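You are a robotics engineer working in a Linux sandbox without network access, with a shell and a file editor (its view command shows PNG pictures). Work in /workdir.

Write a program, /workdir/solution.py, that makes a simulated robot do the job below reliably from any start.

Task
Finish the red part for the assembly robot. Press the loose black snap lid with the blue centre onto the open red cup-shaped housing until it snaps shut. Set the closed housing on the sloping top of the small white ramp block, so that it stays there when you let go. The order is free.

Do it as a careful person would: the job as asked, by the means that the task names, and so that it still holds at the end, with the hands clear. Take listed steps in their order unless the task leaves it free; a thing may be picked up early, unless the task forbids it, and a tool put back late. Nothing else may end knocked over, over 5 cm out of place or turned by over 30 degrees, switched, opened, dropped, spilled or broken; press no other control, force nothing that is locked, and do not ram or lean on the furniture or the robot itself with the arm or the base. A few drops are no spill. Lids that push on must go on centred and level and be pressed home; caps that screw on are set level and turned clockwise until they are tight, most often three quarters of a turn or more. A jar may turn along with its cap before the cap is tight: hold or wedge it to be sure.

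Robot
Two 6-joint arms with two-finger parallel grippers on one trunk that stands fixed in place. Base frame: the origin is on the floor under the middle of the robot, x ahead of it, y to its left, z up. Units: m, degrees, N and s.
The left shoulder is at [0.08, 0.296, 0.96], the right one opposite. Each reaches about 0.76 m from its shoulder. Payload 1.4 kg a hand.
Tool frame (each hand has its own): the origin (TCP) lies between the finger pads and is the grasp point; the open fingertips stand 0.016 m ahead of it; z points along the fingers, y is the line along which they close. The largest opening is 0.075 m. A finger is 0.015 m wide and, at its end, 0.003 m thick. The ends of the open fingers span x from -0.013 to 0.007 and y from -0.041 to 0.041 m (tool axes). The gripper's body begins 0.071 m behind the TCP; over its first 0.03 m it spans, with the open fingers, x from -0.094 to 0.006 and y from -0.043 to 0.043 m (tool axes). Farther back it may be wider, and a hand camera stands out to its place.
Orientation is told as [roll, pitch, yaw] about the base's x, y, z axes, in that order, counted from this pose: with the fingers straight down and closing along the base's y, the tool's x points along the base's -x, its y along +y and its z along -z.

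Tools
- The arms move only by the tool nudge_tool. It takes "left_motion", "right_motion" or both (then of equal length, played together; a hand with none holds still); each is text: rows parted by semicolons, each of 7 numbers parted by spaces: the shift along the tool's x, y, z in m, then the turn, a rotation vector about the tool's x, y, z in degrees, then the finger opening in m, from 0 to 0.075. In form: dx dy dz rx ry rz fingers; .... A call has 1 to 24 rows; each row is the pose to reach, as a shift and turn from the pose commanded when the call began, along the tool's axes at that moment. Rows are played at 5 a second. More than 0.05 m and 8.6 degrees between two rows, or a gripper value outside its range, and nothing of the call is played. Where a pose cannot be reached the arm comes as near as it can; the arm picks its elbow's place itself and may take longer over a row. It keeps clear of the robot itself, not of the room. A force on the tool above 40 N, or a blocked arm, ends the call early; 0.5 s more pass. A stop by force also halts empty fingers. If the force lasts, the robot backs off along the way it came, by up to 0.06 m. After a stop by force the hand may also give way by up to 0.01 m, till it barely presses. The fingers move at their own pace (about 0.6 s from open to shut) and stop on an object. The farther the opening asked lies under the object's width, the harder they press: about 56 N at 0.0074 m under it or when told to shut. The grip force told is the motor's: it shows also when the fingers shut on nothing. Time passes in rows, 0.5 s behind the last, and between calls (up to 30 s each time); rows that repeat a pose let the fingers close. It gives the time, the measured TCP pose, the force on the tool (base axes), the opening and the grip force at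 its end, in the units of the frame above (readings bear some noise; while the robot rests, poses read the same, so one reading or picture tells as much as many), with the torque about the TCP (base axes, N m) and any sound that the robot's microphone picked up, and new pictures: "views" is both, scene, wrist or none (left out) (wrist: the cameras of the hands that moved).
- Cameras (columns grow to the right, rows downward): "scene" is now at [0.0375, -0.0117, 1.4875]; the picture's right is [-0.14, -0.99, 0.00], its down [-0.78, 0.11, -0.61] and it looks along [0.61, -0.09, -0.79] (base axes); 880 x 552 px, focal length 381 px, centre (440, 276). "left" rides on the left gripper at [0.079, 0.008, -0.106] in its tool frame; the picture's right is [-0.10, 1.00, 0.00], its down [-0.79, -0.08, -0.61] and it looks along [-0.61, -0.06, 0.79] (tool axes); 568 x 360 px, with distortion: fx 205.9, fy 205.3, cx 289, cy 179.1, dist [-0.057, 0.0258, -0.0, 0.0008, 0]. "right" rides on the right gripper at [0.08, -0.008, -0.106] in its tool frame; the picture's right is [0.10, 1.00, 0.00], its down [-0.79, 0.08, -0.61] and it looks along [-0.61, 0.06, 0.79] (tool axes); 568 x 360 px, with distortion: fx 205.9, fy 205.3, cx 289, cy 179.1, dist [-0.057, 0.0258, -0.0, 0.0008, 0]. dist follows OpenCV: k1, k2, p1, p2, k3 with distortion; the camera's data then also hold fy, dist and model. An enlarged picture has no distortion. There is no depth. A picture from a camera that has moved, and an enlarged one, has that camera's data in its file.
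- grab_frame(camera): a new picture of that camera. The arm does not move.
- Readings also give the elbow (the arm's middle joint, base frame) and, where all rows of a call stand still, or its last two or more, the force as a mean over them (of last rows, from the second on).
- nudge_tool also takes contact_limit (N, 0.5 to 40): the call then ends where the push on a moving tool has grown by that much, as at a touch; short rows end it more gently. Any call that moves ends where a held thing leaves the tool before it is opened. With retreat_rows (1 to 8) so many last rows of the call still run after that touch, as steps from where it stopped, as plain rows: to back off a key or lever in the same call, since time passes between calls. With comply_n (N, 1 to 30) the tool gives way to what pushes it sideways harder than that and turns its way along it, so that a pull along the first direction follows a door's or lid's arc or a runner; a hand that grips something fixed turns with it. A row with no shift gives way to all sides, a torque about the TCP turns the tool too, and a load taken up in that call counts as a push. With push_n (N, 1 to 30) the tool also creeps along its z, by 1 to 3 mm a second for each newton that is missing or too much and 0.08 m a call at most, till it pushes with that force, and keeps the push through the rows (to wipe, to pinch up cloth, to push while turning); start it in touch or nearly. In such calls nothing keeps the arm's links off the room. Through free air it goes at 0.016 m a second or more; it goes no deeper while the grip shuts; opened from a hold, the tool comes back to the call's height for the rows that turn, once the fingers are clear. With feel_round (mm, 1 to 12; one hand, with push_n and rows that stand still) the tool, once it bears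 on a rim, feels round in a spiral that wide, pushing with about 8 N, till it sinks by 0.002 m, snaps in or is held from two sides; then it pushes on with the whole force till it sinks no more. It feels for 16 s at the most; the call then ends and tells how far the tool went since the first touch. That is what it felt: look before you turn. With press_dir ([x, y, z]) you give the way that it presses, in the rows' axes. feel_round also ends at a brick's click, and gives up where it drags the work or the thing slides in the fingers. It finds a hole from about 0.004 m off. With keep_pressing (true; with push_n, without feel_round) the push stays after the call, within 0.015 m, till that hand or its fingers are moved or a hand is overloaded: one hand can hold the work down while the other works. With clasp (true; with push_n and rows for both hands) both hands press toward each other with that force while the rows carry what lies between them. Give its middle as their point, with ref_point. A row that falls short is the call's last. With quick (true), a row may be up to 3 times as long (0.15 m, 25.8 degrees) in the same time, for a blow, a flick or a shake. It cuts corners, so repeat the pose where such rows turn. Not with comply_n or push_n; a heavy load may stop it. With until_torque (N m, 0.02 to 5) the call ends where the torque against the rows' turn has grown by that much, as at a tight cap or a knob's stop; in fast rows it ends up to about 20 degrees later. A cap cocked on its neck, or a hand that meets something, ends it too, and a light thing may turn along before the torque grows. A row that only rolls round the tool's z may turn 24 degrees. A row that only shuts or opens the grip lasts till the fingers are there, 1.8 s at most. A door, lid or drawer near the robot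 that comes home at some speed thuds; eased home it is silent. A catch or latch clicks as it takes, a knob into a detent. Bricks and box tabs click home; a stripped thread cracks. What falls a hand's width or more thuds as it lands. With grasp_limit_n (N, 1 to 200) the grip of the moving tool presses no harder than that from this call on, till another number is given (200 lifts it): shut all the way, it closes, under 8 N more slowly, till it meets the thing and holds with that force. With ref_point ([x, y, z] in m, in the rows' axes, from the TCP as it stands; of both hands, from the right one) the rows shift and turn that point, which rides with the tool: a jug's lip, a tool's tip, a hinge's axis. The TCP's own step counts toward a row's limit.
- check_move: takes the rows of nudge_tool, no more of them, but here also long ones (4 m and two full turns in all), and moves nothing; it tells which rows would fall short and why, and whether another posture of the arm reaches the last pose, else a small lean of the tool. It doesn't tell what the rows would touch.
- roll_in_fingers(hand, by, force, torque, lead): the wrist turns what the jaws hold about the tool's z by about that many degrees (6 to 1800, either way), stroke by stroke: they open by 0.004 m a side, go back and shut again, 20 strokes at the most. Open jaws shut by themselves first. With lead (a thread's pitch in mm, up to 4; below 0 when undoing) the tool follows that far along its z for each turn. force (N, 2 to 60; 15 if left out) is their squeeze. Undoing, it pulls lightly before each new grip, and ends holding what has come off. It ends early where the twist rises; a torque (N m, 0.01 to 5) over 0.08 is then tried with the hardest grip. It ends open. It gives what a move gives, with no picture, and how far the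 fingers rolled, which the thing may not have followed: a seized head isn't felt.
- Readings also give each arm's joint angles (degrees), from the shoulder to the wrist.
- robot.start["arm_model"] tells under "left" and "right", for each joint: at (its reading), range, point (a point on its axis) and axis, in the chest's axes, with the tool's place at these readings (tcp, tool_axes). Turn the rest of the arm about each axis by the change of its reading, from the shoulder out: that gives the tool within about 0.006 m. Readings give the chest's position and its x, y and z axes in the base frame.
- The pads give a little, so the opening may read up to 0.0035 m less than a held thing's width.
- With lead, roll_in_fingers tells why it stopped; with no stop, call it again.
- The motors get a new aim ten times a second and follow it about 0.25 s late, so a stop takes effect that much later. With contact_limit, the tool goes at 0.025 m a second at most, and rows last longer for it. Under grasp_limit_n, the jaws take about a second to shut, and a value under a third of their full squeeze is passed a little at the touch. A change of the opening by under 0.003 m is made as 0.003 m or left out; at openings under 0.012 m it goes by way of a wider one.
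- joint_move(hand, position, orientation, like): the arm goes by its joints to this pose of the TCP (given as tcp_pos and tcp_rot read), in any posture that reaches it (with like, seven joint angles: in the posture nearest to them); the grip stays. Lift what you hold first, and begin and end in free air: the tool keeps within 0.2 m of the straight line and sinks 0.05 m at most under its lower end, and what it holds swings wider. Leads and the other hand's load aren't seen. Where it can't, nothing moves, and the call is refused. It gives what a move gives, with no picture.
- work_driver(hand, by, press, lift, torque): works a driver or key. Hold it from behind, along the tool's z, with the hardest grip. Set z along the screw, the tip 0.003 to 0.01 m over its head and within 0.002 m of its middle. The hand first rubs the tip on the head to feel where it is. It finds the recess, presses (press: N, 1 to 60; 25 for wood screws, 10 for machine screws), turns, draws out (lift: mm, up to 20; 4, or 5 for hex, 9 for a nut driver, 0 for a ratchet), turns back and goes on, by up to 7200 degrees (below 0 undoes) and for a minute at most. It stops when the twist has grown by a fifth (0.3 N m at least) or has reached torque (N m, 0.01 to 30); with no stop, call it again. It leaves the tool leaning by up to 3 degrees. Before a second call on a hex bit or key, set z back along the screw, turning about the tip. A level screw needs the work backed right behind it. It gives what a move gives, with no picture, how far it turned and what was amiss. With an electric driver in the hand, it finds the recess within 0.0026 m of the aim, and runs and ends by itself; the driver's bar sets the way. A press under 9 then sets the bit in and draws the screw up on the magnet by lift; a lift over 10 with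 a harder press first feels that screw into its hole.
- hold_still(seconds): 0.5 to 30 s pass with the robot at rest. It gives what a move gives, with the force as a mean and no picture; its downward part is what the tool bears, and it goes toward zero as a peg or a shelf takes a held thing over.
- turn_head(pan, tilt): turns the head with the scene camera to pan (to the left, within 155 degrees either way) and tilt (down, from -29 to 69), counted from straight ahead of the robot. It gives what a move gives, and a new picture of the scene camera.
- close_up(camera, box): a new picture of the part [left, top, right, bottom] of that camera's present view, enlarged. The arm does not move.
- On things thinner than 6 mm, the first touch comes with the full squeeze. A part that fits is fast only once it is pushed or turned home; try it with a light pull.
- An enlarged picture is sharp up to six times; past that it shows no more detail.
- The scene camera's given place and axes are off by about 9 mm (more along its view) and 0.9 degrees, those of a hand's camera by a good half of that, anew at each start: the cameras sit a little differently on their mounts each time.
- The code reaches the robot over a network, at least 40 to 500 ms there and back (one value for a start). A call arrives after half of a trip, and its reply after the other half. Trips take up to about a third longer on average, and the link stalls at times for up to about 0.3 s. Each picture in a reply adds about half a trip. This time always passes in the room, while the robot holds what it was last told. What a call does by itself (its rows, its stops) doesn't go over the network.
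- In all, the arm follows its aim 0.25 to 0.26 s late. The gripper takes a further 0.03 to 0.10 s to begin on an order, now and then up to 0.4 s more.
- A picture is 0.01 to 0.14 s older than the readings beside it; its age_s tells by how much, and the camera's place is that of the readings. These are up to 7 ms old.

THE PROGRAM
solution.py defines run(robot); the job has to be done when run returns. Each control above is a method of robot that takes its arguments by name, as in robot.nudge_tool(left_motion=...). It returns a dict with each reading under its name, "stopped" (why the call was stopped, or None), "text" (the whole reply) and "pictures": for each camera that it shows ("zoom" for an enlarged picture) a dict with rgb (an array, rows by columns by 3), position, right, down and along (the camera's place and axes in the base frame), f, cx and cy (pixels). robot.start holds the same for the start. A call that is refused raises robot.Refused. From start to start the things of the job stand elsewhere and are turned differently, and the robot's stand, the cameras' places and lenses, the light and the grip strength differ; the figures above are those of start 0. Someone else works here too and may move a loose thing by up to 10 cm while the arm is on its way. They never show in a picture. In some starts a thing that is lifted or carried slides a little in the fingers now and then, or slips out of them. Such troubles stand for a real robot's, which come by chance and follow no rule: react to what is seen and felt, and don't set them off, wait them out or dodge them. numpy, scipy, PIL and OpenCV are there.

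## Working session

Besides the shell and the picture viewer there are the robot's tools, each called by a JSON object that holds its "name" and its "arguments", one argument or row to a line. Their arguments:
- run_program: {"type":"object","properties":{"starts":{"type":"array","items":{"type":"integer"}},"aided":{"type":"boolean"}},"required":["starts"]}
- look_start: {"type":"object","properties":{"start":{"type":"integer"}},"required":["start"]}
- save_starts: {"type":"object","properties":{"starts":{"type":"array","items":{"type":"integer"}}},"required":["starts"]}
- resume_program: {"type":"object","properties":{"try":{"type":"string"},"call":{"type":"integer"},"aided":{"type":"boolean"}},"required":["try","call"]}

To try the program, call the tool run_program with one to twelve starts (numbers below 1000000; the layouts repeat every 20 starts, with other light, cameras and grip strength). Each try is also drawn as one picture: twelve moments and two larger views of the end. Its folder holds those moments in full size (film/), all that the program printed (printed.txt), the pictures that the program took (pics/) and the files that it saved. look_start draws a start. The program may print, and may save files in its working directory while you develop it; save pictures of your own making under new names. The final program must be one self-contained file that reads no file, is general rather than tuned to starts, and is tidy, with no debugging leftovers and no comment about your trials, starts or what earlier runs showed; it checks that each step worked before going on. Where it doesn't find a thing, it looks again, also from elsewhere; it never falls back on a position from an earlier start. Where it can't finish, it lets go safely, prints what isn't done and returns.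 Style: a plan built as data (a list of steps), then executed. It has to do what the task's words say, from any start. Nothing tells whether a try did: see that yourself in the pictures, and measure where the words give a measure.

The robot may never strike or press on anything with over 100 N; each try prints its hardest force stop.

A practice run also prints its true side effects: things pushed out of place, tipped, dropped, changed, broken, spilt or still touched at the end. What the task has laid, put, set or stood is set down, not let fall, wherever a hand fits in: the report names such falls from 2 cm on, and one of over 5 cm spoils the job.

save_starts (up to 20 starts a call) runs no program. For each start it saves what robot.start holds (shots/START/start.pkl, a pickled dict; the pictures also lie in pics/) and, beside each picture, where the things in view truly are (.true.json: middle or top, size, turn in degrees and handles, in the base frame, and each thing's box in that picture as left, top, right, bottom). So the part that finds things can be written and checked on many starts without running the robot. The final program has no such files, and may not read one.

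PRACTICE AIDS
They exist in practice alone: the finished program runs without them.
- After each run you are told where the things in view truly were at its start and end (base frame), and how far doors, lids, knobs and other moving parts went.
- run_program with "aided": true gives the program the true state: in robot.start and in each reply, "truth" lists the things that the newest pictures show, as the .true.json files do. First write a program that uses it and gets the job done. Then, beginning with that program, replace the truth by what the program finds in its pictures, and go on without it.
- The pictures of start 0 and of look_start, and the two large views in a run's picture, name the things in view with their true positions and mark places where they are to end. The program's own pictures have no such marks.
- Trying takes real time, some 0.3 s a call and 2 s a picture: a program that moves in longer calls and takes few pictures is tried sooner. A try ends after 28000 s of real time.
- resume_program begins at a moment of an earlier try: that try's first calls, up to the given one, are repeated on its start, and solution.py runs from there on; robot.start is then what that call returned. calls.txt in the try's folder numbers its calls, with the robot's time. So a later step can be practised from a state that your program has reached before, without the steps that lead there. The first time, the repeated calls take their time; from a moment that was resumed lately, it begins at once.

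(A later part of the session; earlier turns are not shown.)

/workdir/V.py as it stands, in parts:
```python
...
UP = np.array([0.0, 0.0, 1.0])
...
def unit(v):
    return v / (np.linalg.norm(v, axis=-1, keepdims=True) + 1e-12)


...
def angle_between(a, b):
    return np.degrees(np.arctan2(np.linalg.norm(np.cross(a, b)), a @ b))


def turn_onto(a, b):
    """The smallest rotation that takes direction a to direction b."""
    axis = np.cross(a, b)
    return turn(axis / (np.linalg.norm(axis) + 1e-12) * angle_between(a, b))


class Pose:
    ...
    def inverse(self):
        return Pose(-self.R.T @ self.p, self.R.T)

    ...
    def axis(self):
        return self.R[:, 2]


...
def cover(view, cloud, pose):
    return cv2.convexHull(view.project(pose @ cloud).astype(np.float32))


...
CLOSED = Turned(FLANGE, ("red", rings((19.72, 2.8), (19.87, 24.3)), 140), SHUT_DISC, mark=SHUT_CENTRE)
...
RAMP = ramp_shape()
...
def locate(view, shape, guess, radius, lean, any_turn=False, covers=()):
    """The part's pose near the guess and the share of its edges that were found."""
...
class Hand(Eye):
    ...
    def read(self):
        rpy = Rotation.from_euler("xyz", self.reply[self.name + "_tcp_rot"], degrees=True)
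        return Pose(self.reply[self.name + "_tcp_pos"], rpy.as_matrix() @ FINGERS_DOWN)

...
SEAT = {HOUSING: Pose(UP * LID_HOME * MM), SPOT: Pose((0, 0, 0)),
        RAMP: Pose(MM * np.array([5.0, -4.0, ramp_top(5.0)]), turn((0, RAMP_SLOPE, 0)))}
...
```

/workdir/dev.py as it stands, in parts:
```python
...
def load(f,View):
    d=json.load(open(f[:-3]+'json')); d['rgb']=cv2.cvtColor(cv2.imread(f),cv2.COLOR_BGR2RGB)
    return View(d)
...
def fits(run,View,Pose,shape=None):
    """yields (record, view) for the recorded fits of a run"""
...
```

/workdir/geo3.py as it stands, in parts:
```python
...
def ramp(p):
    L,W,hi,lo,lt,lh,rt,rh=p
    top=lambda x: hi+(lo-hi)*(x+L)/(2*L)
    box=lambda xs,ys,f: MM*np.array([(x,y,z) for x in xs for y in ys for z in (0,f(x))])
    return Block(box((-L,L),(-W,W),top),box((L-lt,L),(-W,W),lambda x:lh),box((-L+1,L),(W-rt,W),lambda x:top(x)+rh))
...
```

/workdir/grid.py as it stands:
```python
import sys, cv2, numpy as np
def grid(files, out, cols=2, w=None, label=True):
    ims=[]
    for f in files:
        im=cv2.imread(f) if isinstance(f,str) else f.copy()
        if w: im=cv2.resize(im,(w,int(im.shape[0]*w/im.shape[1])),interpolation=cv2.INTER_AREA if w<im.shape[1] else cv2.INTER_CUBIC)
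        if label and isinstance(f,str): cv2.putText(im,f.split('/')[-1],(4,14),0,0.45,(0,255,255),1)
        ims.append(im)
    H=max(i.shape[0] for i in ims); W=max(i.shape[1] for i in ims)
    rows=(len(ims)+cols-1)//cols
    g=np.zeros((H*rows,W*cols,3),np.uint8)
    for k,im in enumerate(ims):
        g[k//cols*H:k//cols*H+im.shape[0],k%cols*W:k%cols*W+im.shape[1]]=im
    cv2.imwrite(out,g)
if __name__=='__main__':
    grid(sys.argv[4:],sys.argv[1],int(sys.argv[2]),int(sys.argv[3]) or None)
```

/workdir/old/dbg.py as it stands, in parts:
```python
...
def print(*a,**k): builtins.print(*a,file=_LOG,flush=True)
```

```bash
cd /workdir && cat vis.py parts.py
```

```text
"""Snaps the lid onto the red housing and sets the closed housing on the ramp block.

The head camera finds the parts, a plan is made as a list of steps, and each step is steered and checked
by the hand's own camera. When a step fails, the robot lets go safely, looks again and plans anew.
"""
from collections import namedtuple
from contextlib import suppress

import cv2
import numpy as np
from scipy.optimize import least_squares
from scipy.spatial import ConvexHull
from scipy.spatial.transform import Rotation

UP = np.array([0.0, 0.0, 1.0])
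MM = 0.001


# ---------------------------------------------------------------- geometry

def unit(v):
    return v / (np.linalg.norm(v, axis=-1, keepdims=True) + 1e-12)


def turn(degrees):
    return cv2.Rodrigues(np.radians(np.asarray(degrees, float)))[0]


def turn_of(matrix):
    return Rotation.from_matrix(matrix).as_rotvec(degrees=True)


def angle_between(a, b):
    return np.degrees(np.arctan2(np.linalg.norm(np.cross(a, b)), a @ b))


def turn_onto(a, b):
    """The smallest rotation that takes direction a to direction b."""
    axis = np.cross(a, b)
    return turn(axis / (np.linalg.norm(axis) + 1e-12) * angle_between(a, b))


class Pose:
    def __init__(self, p, R=None):
        self.p = np.array(p, float)
        self.R = np.eye(3) if R is None else np.array(R, float)

    def __matmul__(self, other):
        if isinstance(other, Pose):
            return Pose(self.p + self.R @ other.p, self.R @ other.R)
        return np.asarray(other) @ self.R.T + self.p

    def inverse(self):
        return Pose(-self.R.T @ self.p, self.R.T)

    def shifted(self, by):
        return Pose(self.p + by, self.R)

    def toward(self, other, part):
        return Pose(self.p + part * (other.p - self.p), turn(part * turn_of(other.R @ self.R.T)) @ self.R)

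    @property
    def axis(self):
        return self.R[:, 2]


# ---------------------------------------------------------------- finding shapes in pictures

class View:
    """A picture together with its camera."""

    def __init__(self, picture):
        self.rgb = cv2.GaussianBlur(np.asarray(picture["rgb"], np.float32), (0, 0), 0.8)
        axes = np.column_stack([picture[k] for k in ("right", "down", "along")])
        self.pose = Pose(picture["position"], Rotation.from_matrix(axes).as_matrix())
        self.focal = np.array([picture["f"], picture.get("fy", picture["f"])], float)
        self.centre = np.array([picture["cx"], picture["cy"]], float) - 0.5
        self.radial = np.asarray(picture.get("dist", (0, 0)), float)[:2]
        self.size = np.array(self.rgb.shape[1::-1])

    def stretch(self, xy):
        r2 = np.minimum((xy ** 2).sum(-1, keepdims=True), 4.0)
        return 1 + self.radial[0] * r2 + self.radial[1] * r2 ** 2

    def project(self, points):
        local = (points - self.pose.p) @ self.pose.R
        xy = local[..., :2] / np.maximum(local[..., 2:], MM)
        return xy * self.stretch(xy) * self.focal + self.centre

    def ray(self, pixel):
        xy = bent = (np.asarray(pixel, float) - self.centre) / self.focal
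        for _ in range(8):
            xy = bent / self.stretch(xy)
        return unit(np.append(xy, np.ones_like(xy[..., :1]), -1)) @ self.pose.R.T

    def at_height(self, pixel, z):
        ray = self.ray(pixel)
        return self.pose.p + ray * (z - self.pose.p[2]) / min(ray[2], -0.01)

    def scale(self, point):
        """Pixels for a metre at that point."""
        return self.focal[0] / max((point - self.pose.p) @ self.pose.axis, 0.01)

    def shows(self, pixels, margin=0):
        return ((pixels >= margin) & (pixels <= self.size - 1 - margin)).all(-1)

    def sample(self, pixels):
        x, y = np.moveaxis(pixels.astype(np.float32), -1, 0)
        return cv2.remap(self.rgb, x, y, cv2.INTER_LINEAR, borderMode=cv2.BORDER_REPLICATE)


def feature(name, rgb):
    """How red, blue or pale (less like wood) a colour is; "shade" and "any" give channels that may go either way."""
    r, g, b = np.moveaxis(rgb, -1, 0)
    if name == "red":
        return (r - g) / (r + g + 20)
    if name == "blue":
        return (b - r) / (b + r + 60)
    if name == "pale":
        return np.log((b + 12) / (r + 12))
    shade = np.log(r + g + 40)
    return shade[..., None] if name == "shade" else np.stack([shade, 1.5 * feature("pale", rgb)], -1)


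def rings(*profile):
    """Points of a turned piece, from (radius, height) pairs in mm."""
    a = np.linspace(0, 2 * np.pi, 120, endpoint=False)
    return MM * np.vstack([np.c_[r * np.cos(a), r * np.sin(a), np.full_like(a, h)] for r, h in profile])


def outline(view, pose, cloud, count):
    """Evenly spread points on the outline of a convex piece, their outward normals, and the outline."""
    pixels = view.project(pose @ cloud)
    a = cv2.convexHull(pixels.astype(np.float32), returnPoints=False).ravel()
    b = np.roll(a, -1)
    steps = pixels[b] - pixels[a]
    lengths = np.linalg.norm(steps, axis=1) + 1e-9
    ends = np.cumsum(lengths)
    along = (np.arange(count) + 0.5) * ends[-1] / count
    k = np.searchsorted(ends, along)
    rest = ((ends[k] - along) / lengths[k])[:, None]
    normals = steps[k, ::-1] * (1, -1) / lengths[k, None]
    return cloud[a[k]] * rest + cloud[b[k]] * (1 - rest), normals, pixels[a].astype(np.float32)


def cover(view, cloud, pose):
    return cv2.convexHull(view.project(pose @ cloud).astype(np.float32))


def within(polygon, pixels, margin=0.0):
    return np.array([cv2.pointPolygonTest(polygon, (float(u), float(v)), True) > -margin
                     for u, v in pixels], bool)


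class Turned:
    """A turned part: convex pieces, each with the picture feature that falls off at its outline."""

    freedom = np.array([1, 1, 0])

    def __init__(self, *pieces, mark=None, above=-1.0):
        self.pieces, self.mark, self.above = pieces, mark, above * MM
        self.cloud = np.vstack([cloud for _, cloud, _ in pieces])
        self.hull = ConvexHull(self.cloud).equations

    def edges(self, view, pose):
        lines = [outline(view, pose, cloud, count) for _, cloud, count in self.pieces]
        for (kind, _, _), line in zip(self.pieces, lines):
            points, normals, _ = line
            keep = points[:, 2] > self.above
            for other in lines:
                if other is not line:
                    keep &= ~within(other[2], view.project(pose @ points), 1.0)
            yield kind, points[keep], normals[keep]
        if self.mark is not None:
            yield "blue", *outline(view, pose, self.mark, 100)[:2]


class Block:
    """A flat-sided part made of convex pieces, each given by its edges (pairs of corners in mm)."""

    freedom = np.array([1, 1, 1])

    def __init__(self, *pieces):
        pieces = [MM * np.array(piece, float) for piece in pieces]
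        self.corners = [piece.reshape(-1, 3) for piece in pieces]
        self.faces = [ConvexHull(corners).equations for corners in self.corners]
        self.cloud = np.vstack(pieces).reshape(-1, 3)
        self.hull = ConvexHull(self.cloud).equations
        points, tangents = [], []
        for a, b in np.vstack(pieces):
            count = int(np.linalg.norm(b - a) / (2.5 * MM))
            points += [a + (b - a) * (n + 0.5) / count for n in range(count)]
            tangents += [unit(b - a)] * count
        self.points, self.tangents = np.array(points), np.array(tangents)

    def edges(self, view, pose):
        toward = unit(pose.inverse() @ view.pose.p - self.points)
        seen = np.ones(len(self.points), bool)
        for faces in self.faces:
            depth = -(self.points @ faces[:, :3].T + faces[:, 3]) - 0.3 * MM
            rate = toward @ faces[:, :3].T
            reached = depth / np.where(rate == 0, 1e-9, rate)
            enters = np.where(rate < 0, reached, 0).max(1).clip(0)
            leaves = np.where(rate >= 0, reached, np.inf).min(1)
            seen &= enters >= leaves
        points = self.points[seen]
        pixels = view.project(pose @ points)
        steps = view.project(pose @ (points + self.tangents[seen] * MM)) - pixels
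        normals = unit(steps[:, ::-1] * (1, -1))
        outlines = [cover(view, corners, pose) for corners in self.corners]
        ahead, behind = (~np.any([within(polygon, pixels + normals * way * view.scale(pose.p) * 0.1 * MM)
                                  for polygon in outlines], axis=0) for way in (1, -1))
        rim = ahead | behind
        yield "pale", points[rim], np.where(ahead[:, None], normals, -normals)[rim]
        yield "shade", points[~rim], normals[~rim]


def find_edges(view, kind, pixels, normals, reach):
    """For each point the offset along its normal to the best edge nearby, and that edge's strength."""
    offsets = np.arange(-reach - 4, reach + 5.0)
    line = pixels[:, None] + offsets[:, None] * normals[:, None]
    tangents = (normals[:, ::-1] * (1, -1))[:, None]
    colours = np.mean([view.sample(line + k * tangents) for k in (-2, 0, 2)], axis=0)
    change = np.linalg.norm(colours[:, :-2] - colours[:, 2:], axis=2)
    level = feature(kind, colours)
    drop = level[:, :-2] - level[:, 2:]
    if drop.ndim == 3:
        drop = np.linalg.norm(drop, axis=2)
    offsets, rows = offsets[1:-1], np.arange(len(pixels))
    nearness = (1 - 0.5 * (offsets / reach) ** 2) * (np.abs(offsets) <= reach)
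    rough = np.clip(np.argmax(np.sqrt(np.maximum(drop, 0) * change) * nearness, axis=1), 3, len(offsets) - 4)
    best = rough + np.argmax([change[rows, rough + k] for k in range(-2, 3)], axis=0) - 2
    before, peak, after = (change[rows, best + k] for k in (-1, 0, 1))
    fine = 0.5 * (before - after) / np.minimum(before - 2 * peak + after, -1e-9)
    return offsets[best] + np.clip(fine, -1, 1), drop[rows, rough] * (peak >= np.maximum(before, after))


EDGE_STRENGTH = {"red": 0.05, "blue": 0.025, "pale": 0.02, "shade": 0.03, "any": 0.03}
LEAST_SHOWN = 0.6       # edges that are hidden beyond this part of them count as not found


def fit(view, shape, guess, lean=5.0, reaches=(3, 2, 1.2, 0.8, 0.8), covers=()):
    """Moves the shape's edges onto the picture's. Gives the pose and the share of edges found."""
    pose, share = guess, 0.0
    leeway = 0.05 * np.linalg.norm(guess.p - view.pose.p)
    for reach_mm in reaches:
        scale = view.scale(pose.p) * MM
        reach = int(np.clip(round(reach_mm * scale), 3, 45))
        found, wanted = [], 0
        for kind, points, normals in shape.edges(view, pose):
            wanted += LEAST_SHOWN * len(points)
            pixels = view.project(pose @ points)
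            keep = view.shows(pixels, 4)
            for polygon in covers:
                keep &= ~within(polygon, pixels, scale)
            if keep.any():
                offsets, strength = find_edges(view, kind, pixels[keep], normals[keep], reach)
                found.append((points[keep], normals[keep], offsets, strength / EDGE_STRENGTH[kind]))
        if sum(len(f[0]) for f in found) < 30:
            return pose, 0.0
        points, normals, offsets, strength = (np.concatenate(column) for column in zip(*found))
        targets = view.project(pose @ points) + normals * offsets[:, None]
        weights = np.clip(strength - 0.5, 0, 1)
        spread = max(0.6, reach / 6)
        start = pose

        def moved(x):
            return Pose(start.p + x[:3] * MM, start.R @ turn(x[3:] * shape.freedom))

        def misses(x):
            return ((view.project(moved(x) @ points) - targets) * normals).sum(1)

        def residuals(x):
            off = misses(x) / spread
            robust = np.sign(off) * np.sqrt(np.log1p(off ** 2))
            pose = moved(x)
            return np.r_[0.5 * weights * robust, (pose.axis - guess.axis) / np.radians(lean), x[5] / 20,
                         (pose.p - guess.p) / leeway]

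        x = least_squares(residuals, np.zeros(6), method="lm", max_nfev=200).x
        pose = moved(x)
        matched = (np.abs(misses(x)) < max(1.5, 0.4 * scale)) & (strength > 1)
        share = matched.sum() / max(len(matched), wanted)
    return pose, share


def search(view, shape, guesses, radius, keep=3):
    """Slides each guess across the picture and gives the placings whose edges match best."""
    shrink = min(1.0, 1 / (view.scale(guesses[0].p) * MM))
    small = cv2.resize(view.rgb, None, fx=shrink, fy=shrink, interpolation=cv2.INTER_AREA)
    half = int(radius * view.scale(guesses[0].p) * shrink) + 1
    maps, results = {}, []

    def edge_map(kind, sector):
        if (kind, sector) not in maps:
            level = feature(kind, small)
            dx, dy = (cv2.Sobel(level, cv2.CV_32F, *order).reshape(level.shape) / 8 for order in ((1, 0), (0, 1)))
            c, s = np.cos(sector * np.pi / 8), np.sin(sector * np.pi / 8)
            across, along = -(dx * c + dy * s), np.abs(dy * c - dx * s)
            if level.ndim == 3:
                across, along = np.linalg.norm(across, axis=2), np.linalg.norm(along, axis=2)
            match = np.clip((across - along) / (1.5 * EDGE_STRENGTH[kind]), 0, 1).astype(np.float32)
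            maps[kind, sector] = np.pad(cv2.GaussianBlur(match, (0, 0), 1.0), 2 * half)
        return maps[kind, sector]

    for guess in guesses:
        total, count = np.zeros((2 * half + 1,) * 2, np.float32), 0
        for kind, points, normals in shape.edges(view, guess):
            cells = np.rint((view.project(guess @ points) + 0.5) * shrink - 0.5).astype(int) + half
            sectors = np.rint(np.arctan2(normals[:, 1], normals[:, 0]) * 8 / np.pi).astype(int) % 16
            count += len(points)
            for (u, v), sector in zip(cells, sectors):
                window = edge_map(kind, sector)[v:v + 2 * half + 1, u:u + 2 * half + 1]
                if min(u, v) >= 0 and window.shape == total.shape:
                    total += window
        _, score, _, best = cv2.minMaxLoc(total)
        middle = guess @ shape.cloud.mean(0)
        ray = view.ray(view.project(middle) + (np.array(best) - half) / shrink)
        there = view.pose.p + ray * ((middle - view.pose.p) @ view.pose.axis) / (ray @ view.pose.axis)
        results.append((score / max(count, 1), guess.shifted(there - middle)))
    return [pose for _, pose in sorted(results, key=lambda result: -result[0])[:keep]]


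# ---------------------------------------------------------------- the parts (mm, origin under the middle)

BENCH_Z = 0.92
RAMP_SLOPE = 22.0


def ramp_top(x):
    return 21.4 - x * np.tan(np.radians(RAMP_SLOPE))


def ramp_shape():
    def across(x, z, end=24.8):
        return (x, -24.8, z), (x, end, z)

    def along(y, above):
        return (-27, y, ramp_top(-27) + above), (27, y, ramp_top(27) + above)

    def uprights(corners, low, high):
        return [((x, y, low(x)), (x, y, high(x))) for x, y in corners]

    corners = [(a * x, b * y) for x, y in ((31, 24.8), (29.8, 26)) for a in (-1, 1) for b in (-1, 1)]
    wedge = [across(31, 0), across(-31, 0), ((-29.8, 26, 0), (29.8, 26, 0)), ((-29.8, -26, 0), (29.8, -26, 0)),
             across(-31, 31.2), across(-28.8, ramp_top(-28.8)), across(27.2, ramp_top(27.2), 23.6),
             along(-26, -1.1), along(-24.9, 0), along(23.6, 0),
             *uprights(corners, lambda x: 0, lambda x: ramp_top(x) - 2.7)]
    lip = [across(31, 13.5), across(27.9, 14.7, 23.6),
           *uprights([(x, y) for x in (27.2, 31) for y in (-24.8, 24.8)], lambda x: 8, lambda x: 9)]
    rail = [along(26, 2.6), along(23.7, 2.4),
            *uprights([(x, y) for x in (-27, 27) for y in (23.6, 26)], lambda x: ramp_top(x) - 2, ramp_top)]
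    return Block(wedge, lip, rail)


def lid_shapes(height):
    disc = rings((19.91, height + 4.13), (19.91, height + 9.23), (19.35, height + 9.95))
    return ("any", disc, 140), rings((8.96, height + 10.25))


LID_HOME = 22.1
FLANGE_RADIUS = 22.6
FLANGE = ("red", rings((FLANGE_RADIUS, 0), (FLANGE_RADIUS, 2.8)), 140)
(DISC, CENTRE), (SHUT_DISC, SHUT_CENTRE) = lid_shapes(0), lid_shapes(LID_HOME)
HOUSING = Turned(FLANGE, ("red", rings((19.72, 2.8), (19.87, 24.3), (17.75, 26.57)), 140))
CLOSED = Turned(FLANGE, ("red", rings((19.72, 2.8), (19.87, 24.3)), 140), SHUT_DISC, mark=SHUT_CENTRE)
LID = Turned(DISC, mark=CENTRE)
LID_TOP = Turned(DISC, mark=CENTRE, above=4.5)
RAMP = ramp_shape()
SPOT = "spot"

NAME = {HOUSING: "housing", CLOSED: "closed housing", LID: "lid", RAMP: "ramp", SPOT: "free spot"}
SURE_FIT = {HOUSING: 0.85, CLOSED: 0.8, LID: 0.8, LID_TOP: 0.8, RAMP: 0.8}
GOOD_FIT = {HOUSING: 0.5, CLOSED: 0.6, LID: 0.6, RAMP: 0.45}
FAIR_FIT = 0.4
PATCH = {HOUSING: ("red", 0.013, 300, 3500), CLOSED: ("red", 0.008, 200, 3500),      # colour, height, mm²
         LID: ("blue", 0.01, 40, 500), RAMP: ("pale", 0.02, 700, 6500)}
WORK_AREA = np.array([(0.25, -0.55), (0.73, 0.55)])     # corners of the part of the bench that the arms reach
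ABOVE_WOOD = {"red": 0.22, "blue": 0.33, "pale": 0.16}


def colours_at(view, points):
    pixels = view.project(points)
    pixels = np.rint(pixels[view.shows(pixels)]).astype(int)
    return view.rgb[pixels[:, 1], pixels[:, 0]]


def wood_colour(view):
    samples = colours_at(view, np.array([(x, y, BENCH_Z) for x in np.linspace(0.4, 0.65, 12)
                                         for y in np.linspace(-0.25, 0.3, 24)]))
    if len(samples) < 10:
        samples = view.rgb.reshape(-1, 3)
    return np.median(samples[samples.sum(1) >= np.median(samples.sum(1))], axis=0)


def unlike_wood(kind, colours, wood):
    return feature(kind, colours) > feature(kind, wood) + ABOVE_WOOD[kind]


def patches(view, shape):
    """Places on the bench where a patch of the part's colour and rough size shows."""
    kind, height, least, most = PATCH[shape]
    wood = wood_colour(view)
    mask = unlike_wood(kind, view.rgb, wood)
    if shape is RAMP:
        mask &= view.rgb.sum(2) > 0.6 * wood.sum()
    _, _, stats, middles = cv2.connectedComponentsWithStats(mask.astype(np.uint8))
    found = []
    for area, middle in zip(stats[1:, cv2.CC_STAT_AREA], middles[1:]):
        place = view.at_height(middle, BENCH_Z + height)
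        at_hand = (WORK_AREA[0] < place[:2]).all() and (place[:2] < WORK_AREA[1]).all()
        if at_hand and least < area / (view.scale(place) * MM) ** 2 < most:
            found.append(Pose(place - UP * height))
    return sorted(found, key=lambda pose: np.linalg.norm(pose.p[:2] - WORK_AREA.mean(0)))


def bare_places(view):
    """Places on the near part of the bench with nothing but wood around them."""
    wood, disc = wood_colour(view), rings(*((radius, 0) for radius in range(10, 61, 10)))
    for x in np.arange(0.38, 0.55, 0.02):
        for y in np.arange(-0.26, 0.27, 0.02):
            place = Pose((x, y, BENCH_Z))
            colours = colours_at(view, place @ disc)
            taken = unlike_wood("red", colours, wood) | unlike_wood("pale", colours, wood)
            if len(colours) == len(disc) and taken.mean() < 0.02:
                yield place


def locate(view, shape, guess, radius, lean, any_turn=False, covers=()):
    """The part's pose near the guess and the share of its edges that were found."""
    fits = [] if any_turn else [fit(view, shape, guess, lean, covers=covers)]
    if fits and fits[0][1] >= SURE_FIT[shape]:
        return fits[0]
    sight = guess.p - view.pose.p
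    depths = (0,) if np.linalg.norm(sight) > 0.4 else (-0.016, -0.008, 0, 0.008, 0.016)
    yaws = range(0, 360, 8) if any_turn else (-5, 0, 5) if shape is RAMP else (0,)
    guesses = [Pose(guess.p + unit(sight) * depth, guess.R @ turn(UP * yaw)) for depth in depths for yaw in yaws]
    starts = search(view, shape, guesses, radius, keep=4 if shape is RAMP else 2)
    fits += [fit(view, shape, start, lean, covers=covers) for start in starts]
    return max(fits, key=lambda result: result[1])
```

```bash
cd /workdir && cat dbg.py st.py ends.py; grep -h ONRAMP runs/03*_start*/log.txt | cut -c1-80 | wc -l; tail -30 runs/034_start251/log.txt | cut -c1-200
```

```text
np.set_printoptions(precision=4,suppress=True,linewidth=200)
DBGN=[0]
_LOG=open('log.txt','w')
_TAG=['']
def DBGSAY(*a,end=None):
    if end: _TAG[0]=a[0]; return
    if a[0]=='SIGHT' and _TAG[0]: a=(_TAG[0],)+a[1:]; _TAG[0]=''
    print(*a,file=_LOG,flush=True)
def DBG(view,items,share=None,tag=''):
    im=cv2.cvtColor((255*(np.clip(view.rgb,0,255)/255)**0.7).astype(np.uint8),cv2.COLOR_RGB2BGR)
    for shape,pose in items:
        if pose is None: continue
        for f,pts,n in shape.edges(view,pose):
            for u,v in view.project(pose@pts):
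                if abs(u)<1e4 and abs(v)<1e4: cv2.circle(im,(int(round(u)),int(round(v))),1,(0,255,0),-1)
    DBGN[0]+=1
    cv2.putText(im,f'{DBGN[0]} {tag} {np.round(share,2) if share is not None else ""}',(4,34),0,0.6,(0,255,255),2)
    cv2.imwrite(f'dbg_{DBGN[0]:03d}.jpg',im)
    DBGSAY(f'   pic {DBGN[0]} {tag}',*[f'{pose.p} lean {turn_of(turn_onto(UP,pose.axis))[:2].round(1)}' for _,pose in items if pose is not None],'share',np.round(share,2) if share is not None else '')
def DBGMOVE(h,change):
    r=h.reply
    extra={k:v for k,v in r.items() if not k.startswith(('left_','right_','chest','head','text','truth','pictures')) and k!='t' and v is not None and 'allow' not in k}
    DBGSAY(f'   {h.name[0]} t{r["t"]} at',(h.pose.p*1000).round(1),'q',h.joints,'lag',h.lag.round(2),'F',r.get(h.name+'_mean force',r[h.name+'_wrist_force']),'w',h.width,r[h.name+'_grip_force'],extra or '')
def DBGMISS(h,p):
    a=np.radians(h.arm.heading(p)); d=(h.pose.p-p)*1000
    DBGSAY('      miss r,t,z',np.round([d[0]*np.cos(a)+d[1]*np.sin(a),-d[0]*np.sin(a)+d[1]*np.cos(a),d[2]],1))
def DBGSIGHT(job,h,onto,tag='SIGHT'):
    load=h.pose@h.held; seat=job.places[onto]@job.aim; d=turn(-UP*h.arm.heading(seat.p))@(load.p-seat.p)*1000
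    g=h.held.inverse()
    DBGSAY(tag,NAME[onto],'rtz',d.round(2),'ang',round(angle_between(load.axis,seat.axis),1),'tip in part',((g@TIP)*1000).round(1),'g',round(angle_between(-g.axis,UP),1),'skew',turn_of(h.skew).round(1))
def DBGSIGHT2(job,h,onto,tag):
    keep=h.skew,dict(job.places),h.held
    DBGSAY(tag,end=' ')
    try: job.sight(h,onto)
    except Trouble: DBGSAY('SIGHT failed')
    if tag!='AFTER': h.skew,job.places,h.held=keep; h.note()
import pickle
_FITS=open('fits.pkl','wb')
_vi=View.__init__
def _view(self,picture): _vi(self,picture); self.call=int(np.asarray(picture['rgb'],np.int64).sum())
View.__init__=_view
_locate=locate
def locate(view,shape,guess,radius,lean,any_turn=False,covers=()):
    r=_locate(view,shape,guess,radius,lean,any_turn,covers)
    pickle.dump(dict(n=DBGN[0]+1,call=view.call,cam=(view.pose.p,view.pose.R),shape=NAME.get(shape,'lid top'),guess=(guess.p,guess.R),radius=radius,lean=lean,any_turn=any_turn,covers=covers,pose=(r[0].p,r[0].R),share=r[1]),_FITS); _FITS.flush()
    return r
import sys,glob,re
for d in sorted(glob.glob(f'runs/{sys.argv[1]}_*')):
    L=open(d+'/log.txt').read().splitlines()
    push=[l for l in L if l.startswith('PUSH')]
    sh={}
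    for l in L:
        m=re.match(r'   pic \d+ ([a-z ]+?) \[.*share (\S+)',l)
        if m: sh.setdefault(m[1],[]).append(float(m[2]))
    aft=[l for l in L if l.startswith('AFTER')]
    print(d[-3:],'plan',[l.count('(') for l in L if l.startswith('PLAN')],'push',len(push),push[-1][5:] if push else '','land',sum(l.startswith('AIM housing') for l in L)-2,
      'ramp',sum(l.startswith('AIM ramp') for l in L)-2,[l[14:] for l in L if l.startswith('AIM ramp')][-1:],'gm',sum(l.startswith('GRIPMISS') for l in L),'tips',sum(' tips ' in l for l in L),
      'after',re.search(r'\[.*?\]',aft[-1])[0] if aft and '[' in aft[-1] else aft,[l[7:] for l in L if l.startswith('ONRAMP')],[l[8:70] for l in L if l.startswith('TROUBLE')] or '')
import sys,glob,json,cv2,numpy as np
from grid import grid
ims=[]
for d in sorted(glob.glob(f'runs/{sys.argv[1]}_*')):
    z=sorted(glob.glob(d+'/pics/*_zoom.png'),key=lambda f:int(f.split('/')[-1].split('_')[0]))
    # last hand close-up
    pick=None
    for f in z[::-1]:
        j=json.load(open(f[:-4]+'.json'))
        pos=j.get('position') or j.get('camera',{}).get('position')
        if pos[2]<1.3: pick=f;break
    im=cv2.imread(pick); im=cv2.rotate(im,cv2.ROTATE_180); h,w=im.shape[:2]; s=300/max(h,w)
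    im=cv2.resize(im,None,fx=s,fy=s,interpolation=cv2.INTER_AREA)
    cv2.putText(im,d.split('start')[1],(4,16),0,0.55,(0,255,255),2); ims.append(im)
grid(ims,'view/ends.png',4)
44
   l t181.4 at [524.3 204.8 976.5] q [ 2.3 32.1 68.9 53.6 62.8  0.9] lag [ 0.36 -0.97  1.19 -1.45 -0.16  0.45] F [5.8, 1.3, 1.4] w 0.0382 57.5 
      miss r,t,z [-1.5  1.7  1. ]
   pic 75 closed housing [0.5272 0.1943 0.9518] lean [-22.   -1.1] share 0.95
   pic 76 ramp [0.5224 0.1949 0.9095] lean [-0.   0.1] share 0.78
SIGHT ramp rtz [-0.51  3.74 19.  ] ang 0.3 tip in part [-0.5  0.6 10.2] g 27.5 skew [-3.5 -6.   2.2]
AIM ramp lean 0.0
   l t183.4 at [523.5 201.3 968.6] q [ 2.7 31.1 72.5 49.9 62.8  1.4] lag [ 0.37 -0.48  0.33 -0.28  0.55  0.57] F [6.9, 1.3, 1.3] w 0.0382 58.1 
      miss r,t,z [-0.3  0.2  1.1]
   pic 77 closed housing [0.5267 0.1907 0.944 ] lean [-22.2  -2. ] share 0.94
   pic 78 ramp [0.5224 0.195  0.9092] lean [-0. -0.] share 0.76
SIGHT ramp rtz [-0.04  0.12 11.56] ang 0.5 tip in part [-0.5  0.5 10.2] g 27.4 skew [-3.5 -5.9  2.2]
   l t185.8 at [524.  200.8 958.3] q [ 2.8 32.5 72.5 49.9 62.8  1.3] lag [-0.1   0.75  0.    0.    0.    0.1 ] F [0.0, 1.2, 1.2] w 0.0382 58.1 
   pic 79 closed housing [0.5266 0.1903 0.9337] lean [-22.1  -0.8] share 0.92
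   pic 80 ramp [0.5225 0.1952 0.9097] lean [0.1 0.1] share 0.8
SIGHT ramp rtz [-0.17 -0.46  0.67] ang 0.7 tip in part [-0.5  0.5 10.2] g 27.4 skew [-3.4 -6.1  2.2]
   l t187.1 at [524.6 200.  959.6] q [ 2.8 32.5 72.2 50.  62.7  1.2] lag [ 0.   0.   0.3 -0.1  0.1  0.1] F [6.0, 0.9, 2.6] w 0.0382 58.2 
   l t188.6 at [524.6 199.9 959.4] q [ 2.8 32.5 72.1 50.  62.8  1.3] lag [ 0.   0.   0.4 -0.1  0.   0. ] F [-1.21, 0.26, -0.71] w 0.0564 0.3 
   l t190.2 at [506.1 215.9 993.3] q [ 0.8 27.7 71.9 55.5 61.8 -0.8] lag [-0.3  -0.36 -0.87  0.81 -0.13 -0.43] F [-0.6, -0.7, -1.8] w 0.0564 0.1 
      miss r,t,z [ 0.2 -1.   2.8]
   pic 81 closed housing [0.5219 0.2025 0.9304] lean [-16.7  -3.2] share 0.93
ONRAMP [-4.   6.5  1. ]
STEP review left closed housing ramp
   l t191.6 at [ 506.9  215.4 1010.2] q [ 0.9 28.9 66.2 60.5 61.8 -1. ] lag [-0.1   0.06  0.41 -0.44  0.    0.2 ] F [-6.2, -0.1, -2.9] w 0.0564 0.1 
      miss r,t,z [ 0.9 -0.3  0.6]
   l t194.7 at [ 248.6  456.5 1030.9] q [-38.9  -0.7  92.9  81.9  91.5   1.5] lag [-0.22 -0.64 -0.7   1.12  0.43 -0.12] F [-1.0, -1.9, -3.0] w 0.0749 0.0 
      miss r,t,z [-1.5 -1.4 -5.1]
   pic 82 ramp [0.5062 0.1923 0.9225] lean [0.1 0.7] share 0.55
   pic 83 ramp [ 0.609  -0.3552  0.8952] lean [ 1.  -1.3] share 0.28
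   pic 84 closed housing [0.5062 0.1989 0.9434] lean [-16.8  -1.4] share 0.94
REVIEW [-14.  -2.] [-10.   4.]
```

```bash
cd /workdir && export OMP_NUM_THREADS=1 && cat dev.py | head -60 && cat > t13.py <<'EOF'
import glob,pickle,re,numpy as np
from V import *
for d in sorted(glob.glob('runs/0[23][0-9]_*')):
    if d<'runs/025': continue
    try: L=open(d+'/log.txt').read().splitlines()
    except: continue
    F={}
    f=open(d+'/fits.pkl','rb')
    while True:
        try: r=pickle.load(f); F[r['n']]=r
        except Exception: break
    for i,l in enumerate(L):
        if l.startswith('ONRAMP'):
            pics=[(int(m[1]),m[2]) for m in (re.match(r'   pic (\d+) ([a-z ]+?) \[',x) for x in L[:i]) if m]
            n=pics[-1][0]; r=F[n]
            rn=[p for p in pics if p[1]=='ramp'][-1][0]; ramp=Pose(*F[rn]['pose'])
            ang=angle_between(r['pose'][1][:,2],r['guess'][1][:,2])
            cam=Pose(*r['cam'])
            out=unit(cam.axis*(1,1,0))
            o=ramp.R.T@out
            print(d[5:],l[7:],'lean err',round(ang,1),'share',round(r['share'],2),'outward in ramp',round(np.degrees(np.arctan2(o[1],o[0]))))
EOF
python3 t13.py
```

```text
import json, cv2, numpy as np, glob
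from grid import grid
np.set_printoptions(precision=4,suppress=True,linewidth=200)
def load(f,View):
    d=json.load(open(f[:-3]+'json')); d['rgb']=cv2.cvtColor(cv2.imread(f),cv2.COLOR_BGR2RGB)
    return View(d)
def draw(view,items,crop=None,up=1,gamma=0.7):
    im=cv2.cvtColor((255*(view.rgb/255)**gamma).astype(np.uint8),cv2.COLOR_RGB2BGR)
    im=cv2.resize(im,None,fx=up,fy=up,interpolation=cv2.INTER_CUBIC)
    allp=[]
    for shape,pose in items:
        for f,pts,n in shape.edges(view,pose):
            uv=(view.project(pose@pts)+0.5)*up-0.5; allp.append(uv)
            for u,v in uv:
                if abs(u)<1e4 and abs(v)<1e4: cv2.circle(im,(int(round(u)),int(round(v))),1,(0,255,0),-1)
    if crop:
        a=np.vstack(allp); c=((a.min(0)+a.max(0))/2).astype(int)
        im=cv2.getRectSubPix(im,crop,(float(c[0]),float(c[1])))
    return im
def fits(run,View,Pose,shape=None):
    """yields (record, view) for the recorded fits of a run"""
    import pickle
    idx={int(cv2.imread(f).astype(np.int64).sum()):f for f in glob.glob(run+'/pics/*zoom.png')}
    fh=open(run+'/fits.pkl','rb')
    while True:
        try: r=pickle.load(fh)
        except EOFError: return
        if (shape is None or r['shape'] in shape) and r['call'] in idx:
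            v=load(idx[r['call']],View); v.pose=Pose(*r['cam']); r['guess']=Pose(*r['guess']); r['pose']=Pose(*r['pose'])
            yield r,v
025_start115 [ 1.8 -0.9 -0. ] lean err 0.7 share 0.9 outward in ramp 0
025_start135 [ 1.9 -0.7 -0.4] lean err 0.5 share 0.99 outward in ramp -1
025_start140 [0.7 5.9 0.7] lean err 1.2 share 0.87 outward in ramp -80
025_start141 [ 0.7 -1.9  0.4] lean err 0.4 share 0.96 outward in ramp 130
025_start142 [ 0.3 -4.8  0.4] lean err 0.6 share 0.96 outward in ramp 103
025_start146 [-0.9 -3.8 -0.3] lean err 0.3 share 0.99 outward in ramp 83
025_start148 [ 1.8 -0.  -0. ] lean err 0.4 share 0.98 outward in ramp -35
025_start151 [ 1.6  3.9 -0.3] lean err 1.0 share 0.85 outward in ramp -119
025_start152 [-0.1 -2.5 -0.6] lean err 0.7 share 0.99 outward in ramp 86
025_start157 [ 0.9  5.6 -2.7] lean err 1.3 share 0.91 outward in ramp -64
025_start158 [ 0.4  1.6 -0.3] lean err 0.4 share 0.92 outward in ramp 151
025_start159 [1.6 0.7 1. ] lean err 0.4 share 0.99 outward in ramp 44
027_start164 [ 2.8 -2.1 -1.3] lean err 1.2 share 1.0 outward in ramp 12
027_start169 [0.7 5.2 0.3] lean err 0.7 share 0.9 outward in ramp -89
027_start170 [ 0.9 -4.7  1.2] lean err 0.7 share 0.97 outward in ramp 116
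027_start173 [ 1.8 -2.3  0.8] lean err 0.1 share 0.9 outward in ramp -179
029_start200 [-1.   5.7 -0.9] lean err 1.1 share 0.84 outward in ramp -96
029_start203 [-0.   2.2  0.1] lean err 0.8 share 0.92 outward in ramp -47
029_start204 [ 2.   0.9 -0.4] lean err 0.8 share 0.9 outward in ramp 7
029_start207 [ 1.5 -2.2  0.1] lean err 2.5 share 0.9 outward in ramp 178
029_start209 [0.9 5.5 0.1] lean err 0.9 share 0.9 outward in ramp -95
029_start217 [ 0.4  2.8 -1.4] lean err 1.0 share 0.75 outward in ramp -68
029_start219 [-0.  -1.6 -0.1] lean err 0.3 share 0.92 outward in ramp 110
030_start192 [-0.3 -2.   0.4] lean err 0.7 share 1.0 outward in ramp 87
030_start193 [ 0.7 -3.3 -0. ] lean err 2.5 share 0.89 outward in ramp -180
030_start194 [-0.3 -0.7  2.6] lean err 2.2 share 0.94 outward in ramp -36
030_start195 [ 0.8 -0.5 -3. ] lean err 0.7 share 0.94 outward in ramp -1
030_start196 [0.3 0.2 2.1] lean err 0.3 share 0.95 outward in ramp 49
030_start197 [0.1 2.8 0.1] lean err 1.6 share 0.92 outward in ramp -64
030_start198 [ 0.6  2.2 -0.8] lean err 0.4 share 0.92 outward in ramp 151
030_start199 [0.8 1.8 0.4] lean err 0.5 share 0.99 outward in ramp 44
030_start220 [-0.1  0.8  0.2] lean err 1.1 share 0.96 outward in ramp -81
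030_start221 [ 1.8 -5.  -1. ] lean err 0.3 share 0.95 outward in ramp 131
030_start233 [ 0.7 -4.3  0.5] lean err 1.8 share 0.91 outward in ramp -180
030_start253 [ 1.6 -4.2  0.9] lean err 1.5 share 0.9 outward in ramp 180
031_start222 [ 1.8 -8.7  1.9] lean err 1.1 share 0.98 outward in ramp 104
031_start223 [-1.5 -3.   0.7] lean err 2.0 share 1.0 outward in ramp -40
031_start224 [ 1.6 -0.8 -0.3] lean err 0.3 share 0.98 outward in ramp 12
031_start225 [ 1.2 -2.   0.9] lean err 0.8 share 0.99 outward in ramp 75
031_start226 [-0.6 -1.4  0.2] lean err 0.2 share 0.99 outward in ramp 80
031_start227 [ 1.1 -3.4 -0.8] lean err 2.8 share 0.86 outward in ramp -170
031_start228 [ 0.8  1.7 -0.4] lean err 2.3 share 0.98 outward in ramp -32
031_start229 [0.5 0.9 0.7] lean err 0.8 share 0.99 outward in ramp -87
031_start230 [ 0.7 -6.   0.6] lean err 0.6 share 0.97 outward in ramp 114
031_start232 [ 1.6 -3.6  1.1] lean err 0.6 share 0.99 outward in ramp 86
031_start234 [-0.2  0.8  2.8] lean err 2.4 share 0.99 outward in ramp -35
032_start231 [-0.1  5.6 -0.4] lean err 1.2 share 0.88 outward in ramp -118
033_start235 [ 1.7 -0.7  0.1] lean err 0.7 share 0.91 outward in ramp -1
033_start236 [0.  0.  2.6] lean err 0.7 share 0.97 outward in ramp 48
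033_start237 [3.2 1.7 0.9] lean err 1.6 share 1.0 outward in ramp -63
033_start238 [0.  1.2 0.2] lean err 0.3 share 0.92 outward in ramp 151
033_start239 [-2.6  0.3  3.9] lean err 0.2 share 0.85 outward in ramp 43
033_start240 [ 0.1  3.4 -0.4] lean err 1.0 share 0.89 outward in ramp -82
033_start245 [ 0.1 -1.8  0.9] lean err 1.2 share 0.87 outward in ramp 135
033_start248 [-0.1  2.   0.2] lean err 2.1 share 0.99 outward in ramp -27
034_start241 [ 1.6 -2.7  0.7] lean err 0.4 share 0.96 outward in ramp 130
034_start242 [ 0.9 -7.3  1.3] lean err 0.8 share 0.96 outward in ramp 104
034_start243 [-0.8  0.2  1.9] lean err 2.5 share 0.99 outward in ramp -41
034_start244 [ 1.2 -1.   0.2] lean err 0.3 share 0.98 outward in ramp 12
034_start246 [ 0.9 -3.4  0.7] lean err 0.3 share 1.0 outward in ramp 79
034_start247 [ 0.8 -0.6 -0.8] lean err 4.8 share 0.9 outward in ramp -166
034_start249 [-0.6  0.8  0.2] lean err 0.7 share 0.99 outward in ramp -88
034_start250 [ 0.1 -1.6 -1.1] lean err 3.1 share 0.87 outward in ramp 176
034_start251 [-4.   6.5  1. ] lean err 5.5 share 0.93 outward in ramp -118
034_start252 [-0.4 -2.2 -0. ] lean err 0.5 share 0.99 outward in ramp 89
034_start254 [-1.3  2.2  3. ] lean err 2.0 share 0.95 outward in ramp -36
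034_start255 [2.2 0.1 0.8] lean err 0.6 share 0.91 outward in ramp -1
```

```bash
cd /workdir && export OMP_NUM_THREADS=1 && nproc && cat > t14.py <<'EOF'
import glob,pickle,re,sys,numpy as np,cv2
from V import *
import dev
from multiprocessing import Pool
def one(d):
    try: L=open(d+'/log.txt').read().splitlines()
    except: return
    idx=[i for i,l in enumerate(L) if l.startswith('ONRAMP')]
    if not idx: return
    i=idx[-1]
    pics=[(int(m[1]),m[2]) for m in (re.match(r'   pic (\d+) ([a-z ]+?) \[',x) for x in L[:i]) if m]
    n=pics[-1][0]; rn=[p for p in pics if p[1]=='ramp'][-1][0]
    for r,v in dev.fits(d,View,Pose,('ramp','closed housing')):
        if r['n']==rn: ramp=r['pose']; ramp=Pose(ramp.p,turn_onto(ramp.axis,UP)@ramp.R)
        if r['n']==n: break
    h=r['pose']
    rp,sh=locate(v,RAMP,ramp,0.01,6,False,[cover(v,CLOSED.cloud,h)])
    a=(ramp@SEAT[RAMP]).inverse()@h; b=(rp@SEAT[RAMP]).inverse()@h
    return f"{d[5:]} old {(a.p*1000).round(1)} {np.degrees(a.axis[:2]).round(1)} | new {(b.p*1000).round(1)} {np.degrees(b.axis[:2]).round(1)} share {sh:.2f}"
if __name__=='__main__':
    with Pool(4) as p:
        for s in p.imap(one,sorted(glob.glob('runs/03[0-9]_*'))):
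            if s: print(s)
EOF
time python3 t14.py
```

```text
1
030_start192 old [-0.  -1.3  0.6] [-0.2 -0.7] | new [ 0.  -1.3 -0.6] [-0.3  0.3] share 0.67
030_start193 old [ 3.9 -2.   0. ] [-2.3 -0.9] | new [-0.3 -0.5 -0.1] [ 0.6 -0.3] share 0.63
030_start194 old [-0. -3.  3.] [-0.2  2.2] | new [-1.  -2.7  1. ] [0.1 1.7] share 0.76
030_start195 old [-0.  -0.5 -3.6] [0.7 0.1] | new [ 1.1  0.1 -0.4] [-0.1  0.1] share 0.62
030_start196 old [0.4 0.5 2.1] [ 0.1 -0.3] | new [ 0.3  1.4 -0.5] [-0.   0.1] share 0.77
030_start197 old [-0.   1.   0.8] [0.3 1.5] | new [0.  1.1 0.1] [0.2 0.5] share 0.75
030_start198 old [ 0.8  2.3 -0.8] [-0.3 -0.2] | new [-0.7  0.6 -1.1] [-0.  -0.3] share 0.76
030_start199 old [0.9 2.4 0.5] [-0.  -0.5] | new [-0.6  2.9  0.5] [ 0.  -0.6] share 0.65
030_start220 old [-0.2 -0.3  0.8] [0.2 1.1] | new [ 0.1 -0.4 -0.2] [0.3 0.7] share 0.88
030_start221 old [ 2.  -5.  -1.1] [-0.3  0. ] | new [-0.5 -4.9 -0.8] [-0.  0.] share 0.74
030_start233 old [ 3.2 -3.1  0.5] [-1.7 -0.6] | new [-0.3 -1.6  0.5] [1.9 0.2] share 0.75
030_start253 old [ 3.5 -3.6  1. ] [-1.5 -0.3] | new [-0.2 -1.3  0.7] [2.1 0.3] share 0.62
031_start222 old [ 0.8 -7.7  1.9] [ 0.8 -0.8] | new [-0.1 -8.  -0.5] [0.1 0.3] share 0.70
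031_start223 old [-0.2 -5.1  1.6] [-0.8  1.9] | new [-1.7 -1.2  1.6] [0.5 0.6] share 0.74
031_start224 old [ 1.3 -0.9 -0.5] [ 0.3 -0. ] | new [ 6.5  0.2 -2.8] [-2.1  1.3] share 0.46
031_start225 old [ 1.2 -1.1  1.2] [ 0.1 -0.8] | new [ 0.4  0.2 -0.8] [-0.5  0.2] share 0.71
031_start226 old [-0.3 -1.2  0.3] [-0.  -0.2] | new [ 0.2 -0.1 -0.8] [-0.3  0.3] share 0.67
031_start227 old [ 5.  -2.3 -0.9] [-2.8 -0.4] | new [ 0.8 -0.9  0.5] [-0.3 -0.2] share 0.78
031_start228 old [ 2.9 -0.6  1.1] [-0.9  2.1] | new [-1.7 -0.   1.2] [0.3 0.3] share 0.76
031_start229 old [ 0.6 -0.1  1. ] [0.1 0.8] | new [-0.  -0.5 -0.4] [0.3 0.5] share 0.75
031_start230 old [ 1.1 -5.4  0.7] [-0.4 -0.5] | new [-0.3 -6.1 -0.7] [-0.3  0.2] share 0.91
031_start232 old [ 1.7 -2.8  1.3] [-0.1 -0.6] | new [ 0.  -2.7 -0.6] [-0.4  0.1] share 0.71
031_start234 old [ 0.1 -2.   3.3] [-0.2  2.4] | new [-0.5 -2.   0.6] [-0.1  1.6] share 0.73
032_start231 old [-0.2  4.  -0.1] [0.1 1.2] | new [-0.1  3.6 -0.6] [-0.1  0.5] share 0.83
033_start235 old [ 0.9 -0.9 -0.5] [0.7 0.1] | new [ 1.  -0.1 -0.7] [0.3 0. ] share 0.63
033_start236 old [-0.1  1.   2.7] [ 0.1 -0.7] | new [ 0.1  2.7 -0.3] [ 0.1 -0.1] share 0.80
033_start237 old [3.1 0.2 1.7] [0.  1.6] | new [-0.2 -0.4  0.2] [0.2 0.5] share 0.86
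033_start238 old [0.4 1.1 0.2] [-0.3 -0.1] | new [-0.4  0.1 -0.7] [-0.  -0.3] share 0.72
033_start239 old [-2.7  0.5  3.8] [ 0.2 -0.2] | new [-2.4  1.4  2.1] [0.2 0.6] share 0.66
033_start240 old [0.2 2.5 0.2] [0.1 1. ] | new [ 0.2  2.4 -0.2] [0.2 0.7] share 0.70
033_start245 old [ 1.1 -0.5  1.1] [-0.8 -0.9] | new [-0.5  1.3 -0.7] [-0.1  0.1] share 0.67
033_start248 old [ 1.  -0.1  1.2] [-0.8  1.9] | new [-1.  -0.1  0.7] [0.1 1.1] share 0.71
034_start241 old [ 1.9 -2.8  0.7] [-0.4  0.1] | new [-0.2 -2.6 -0.9] [ 0.  -0.1] share 0.84
034_start242 old [ 1.4 -6.7  1.6] [ 0.  -0.8] | new [-0.1 -7.7  0.8] [-1.3 -1. ] share 0.60
034_start243 old [ 0.4 -2.5  3.1] [-0.8  2.3] | new [-1.6  0.7  1.4] [0.5 0.6] share 0.79
034_start244 old [ 1.1 -0.6  0.1] [ 0.1 -0.3] | new [ 3.1  0.9 -1.4] [-1.4  0.8] share 0.57
034_start246 old [ 1.7 -3.7  0.9] [-0.3 -0.1] | new [ 0.2 -2.2 -0.8] [-0.4  0.1] share 0.65
034_start247 old [ 6.3 -3.7 -0.3] [-4.   2.5] | new [ 1.1 -0.7  0.9] [-0.3  0.7] share 0.76
034_start249 old [-0.7  0.2  0.4] [0.2 0.6] | new [-0.  -0.5 -0.3] [0.4 0.5] share 0.70
034_start250 old [ 3.8  0.3 -1.2] [-2.7 -1.5] | new [-0.6  0.1  0.1] [1.4 0.4] share 0.58
034_start251 old [1.6 4.1 2.1] [-5.1  2. ] | new [1.  3.4 1.5] [-5.3  1.2] share 0.78
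034_start252 old [-0.3 -1.7  0.2] [-0.  -0.5] | new [-0.  -2.  -0.6] [-0.2  0.2] share 0.76
034_start254 old [-1.1 -0.   3.4] [-0.2  1.9] | new [-0.7 -0.1  0.8] [-0.   1.6] share 0.72
034_start255 old [1.5 0.  0.2] [0.6 0.1] | new [ 0.6  0.7 -0.3] [-0.1  0.1] share 0.58
real	0m43.537s
user	1m12.960s
sys	0m2.588s
```

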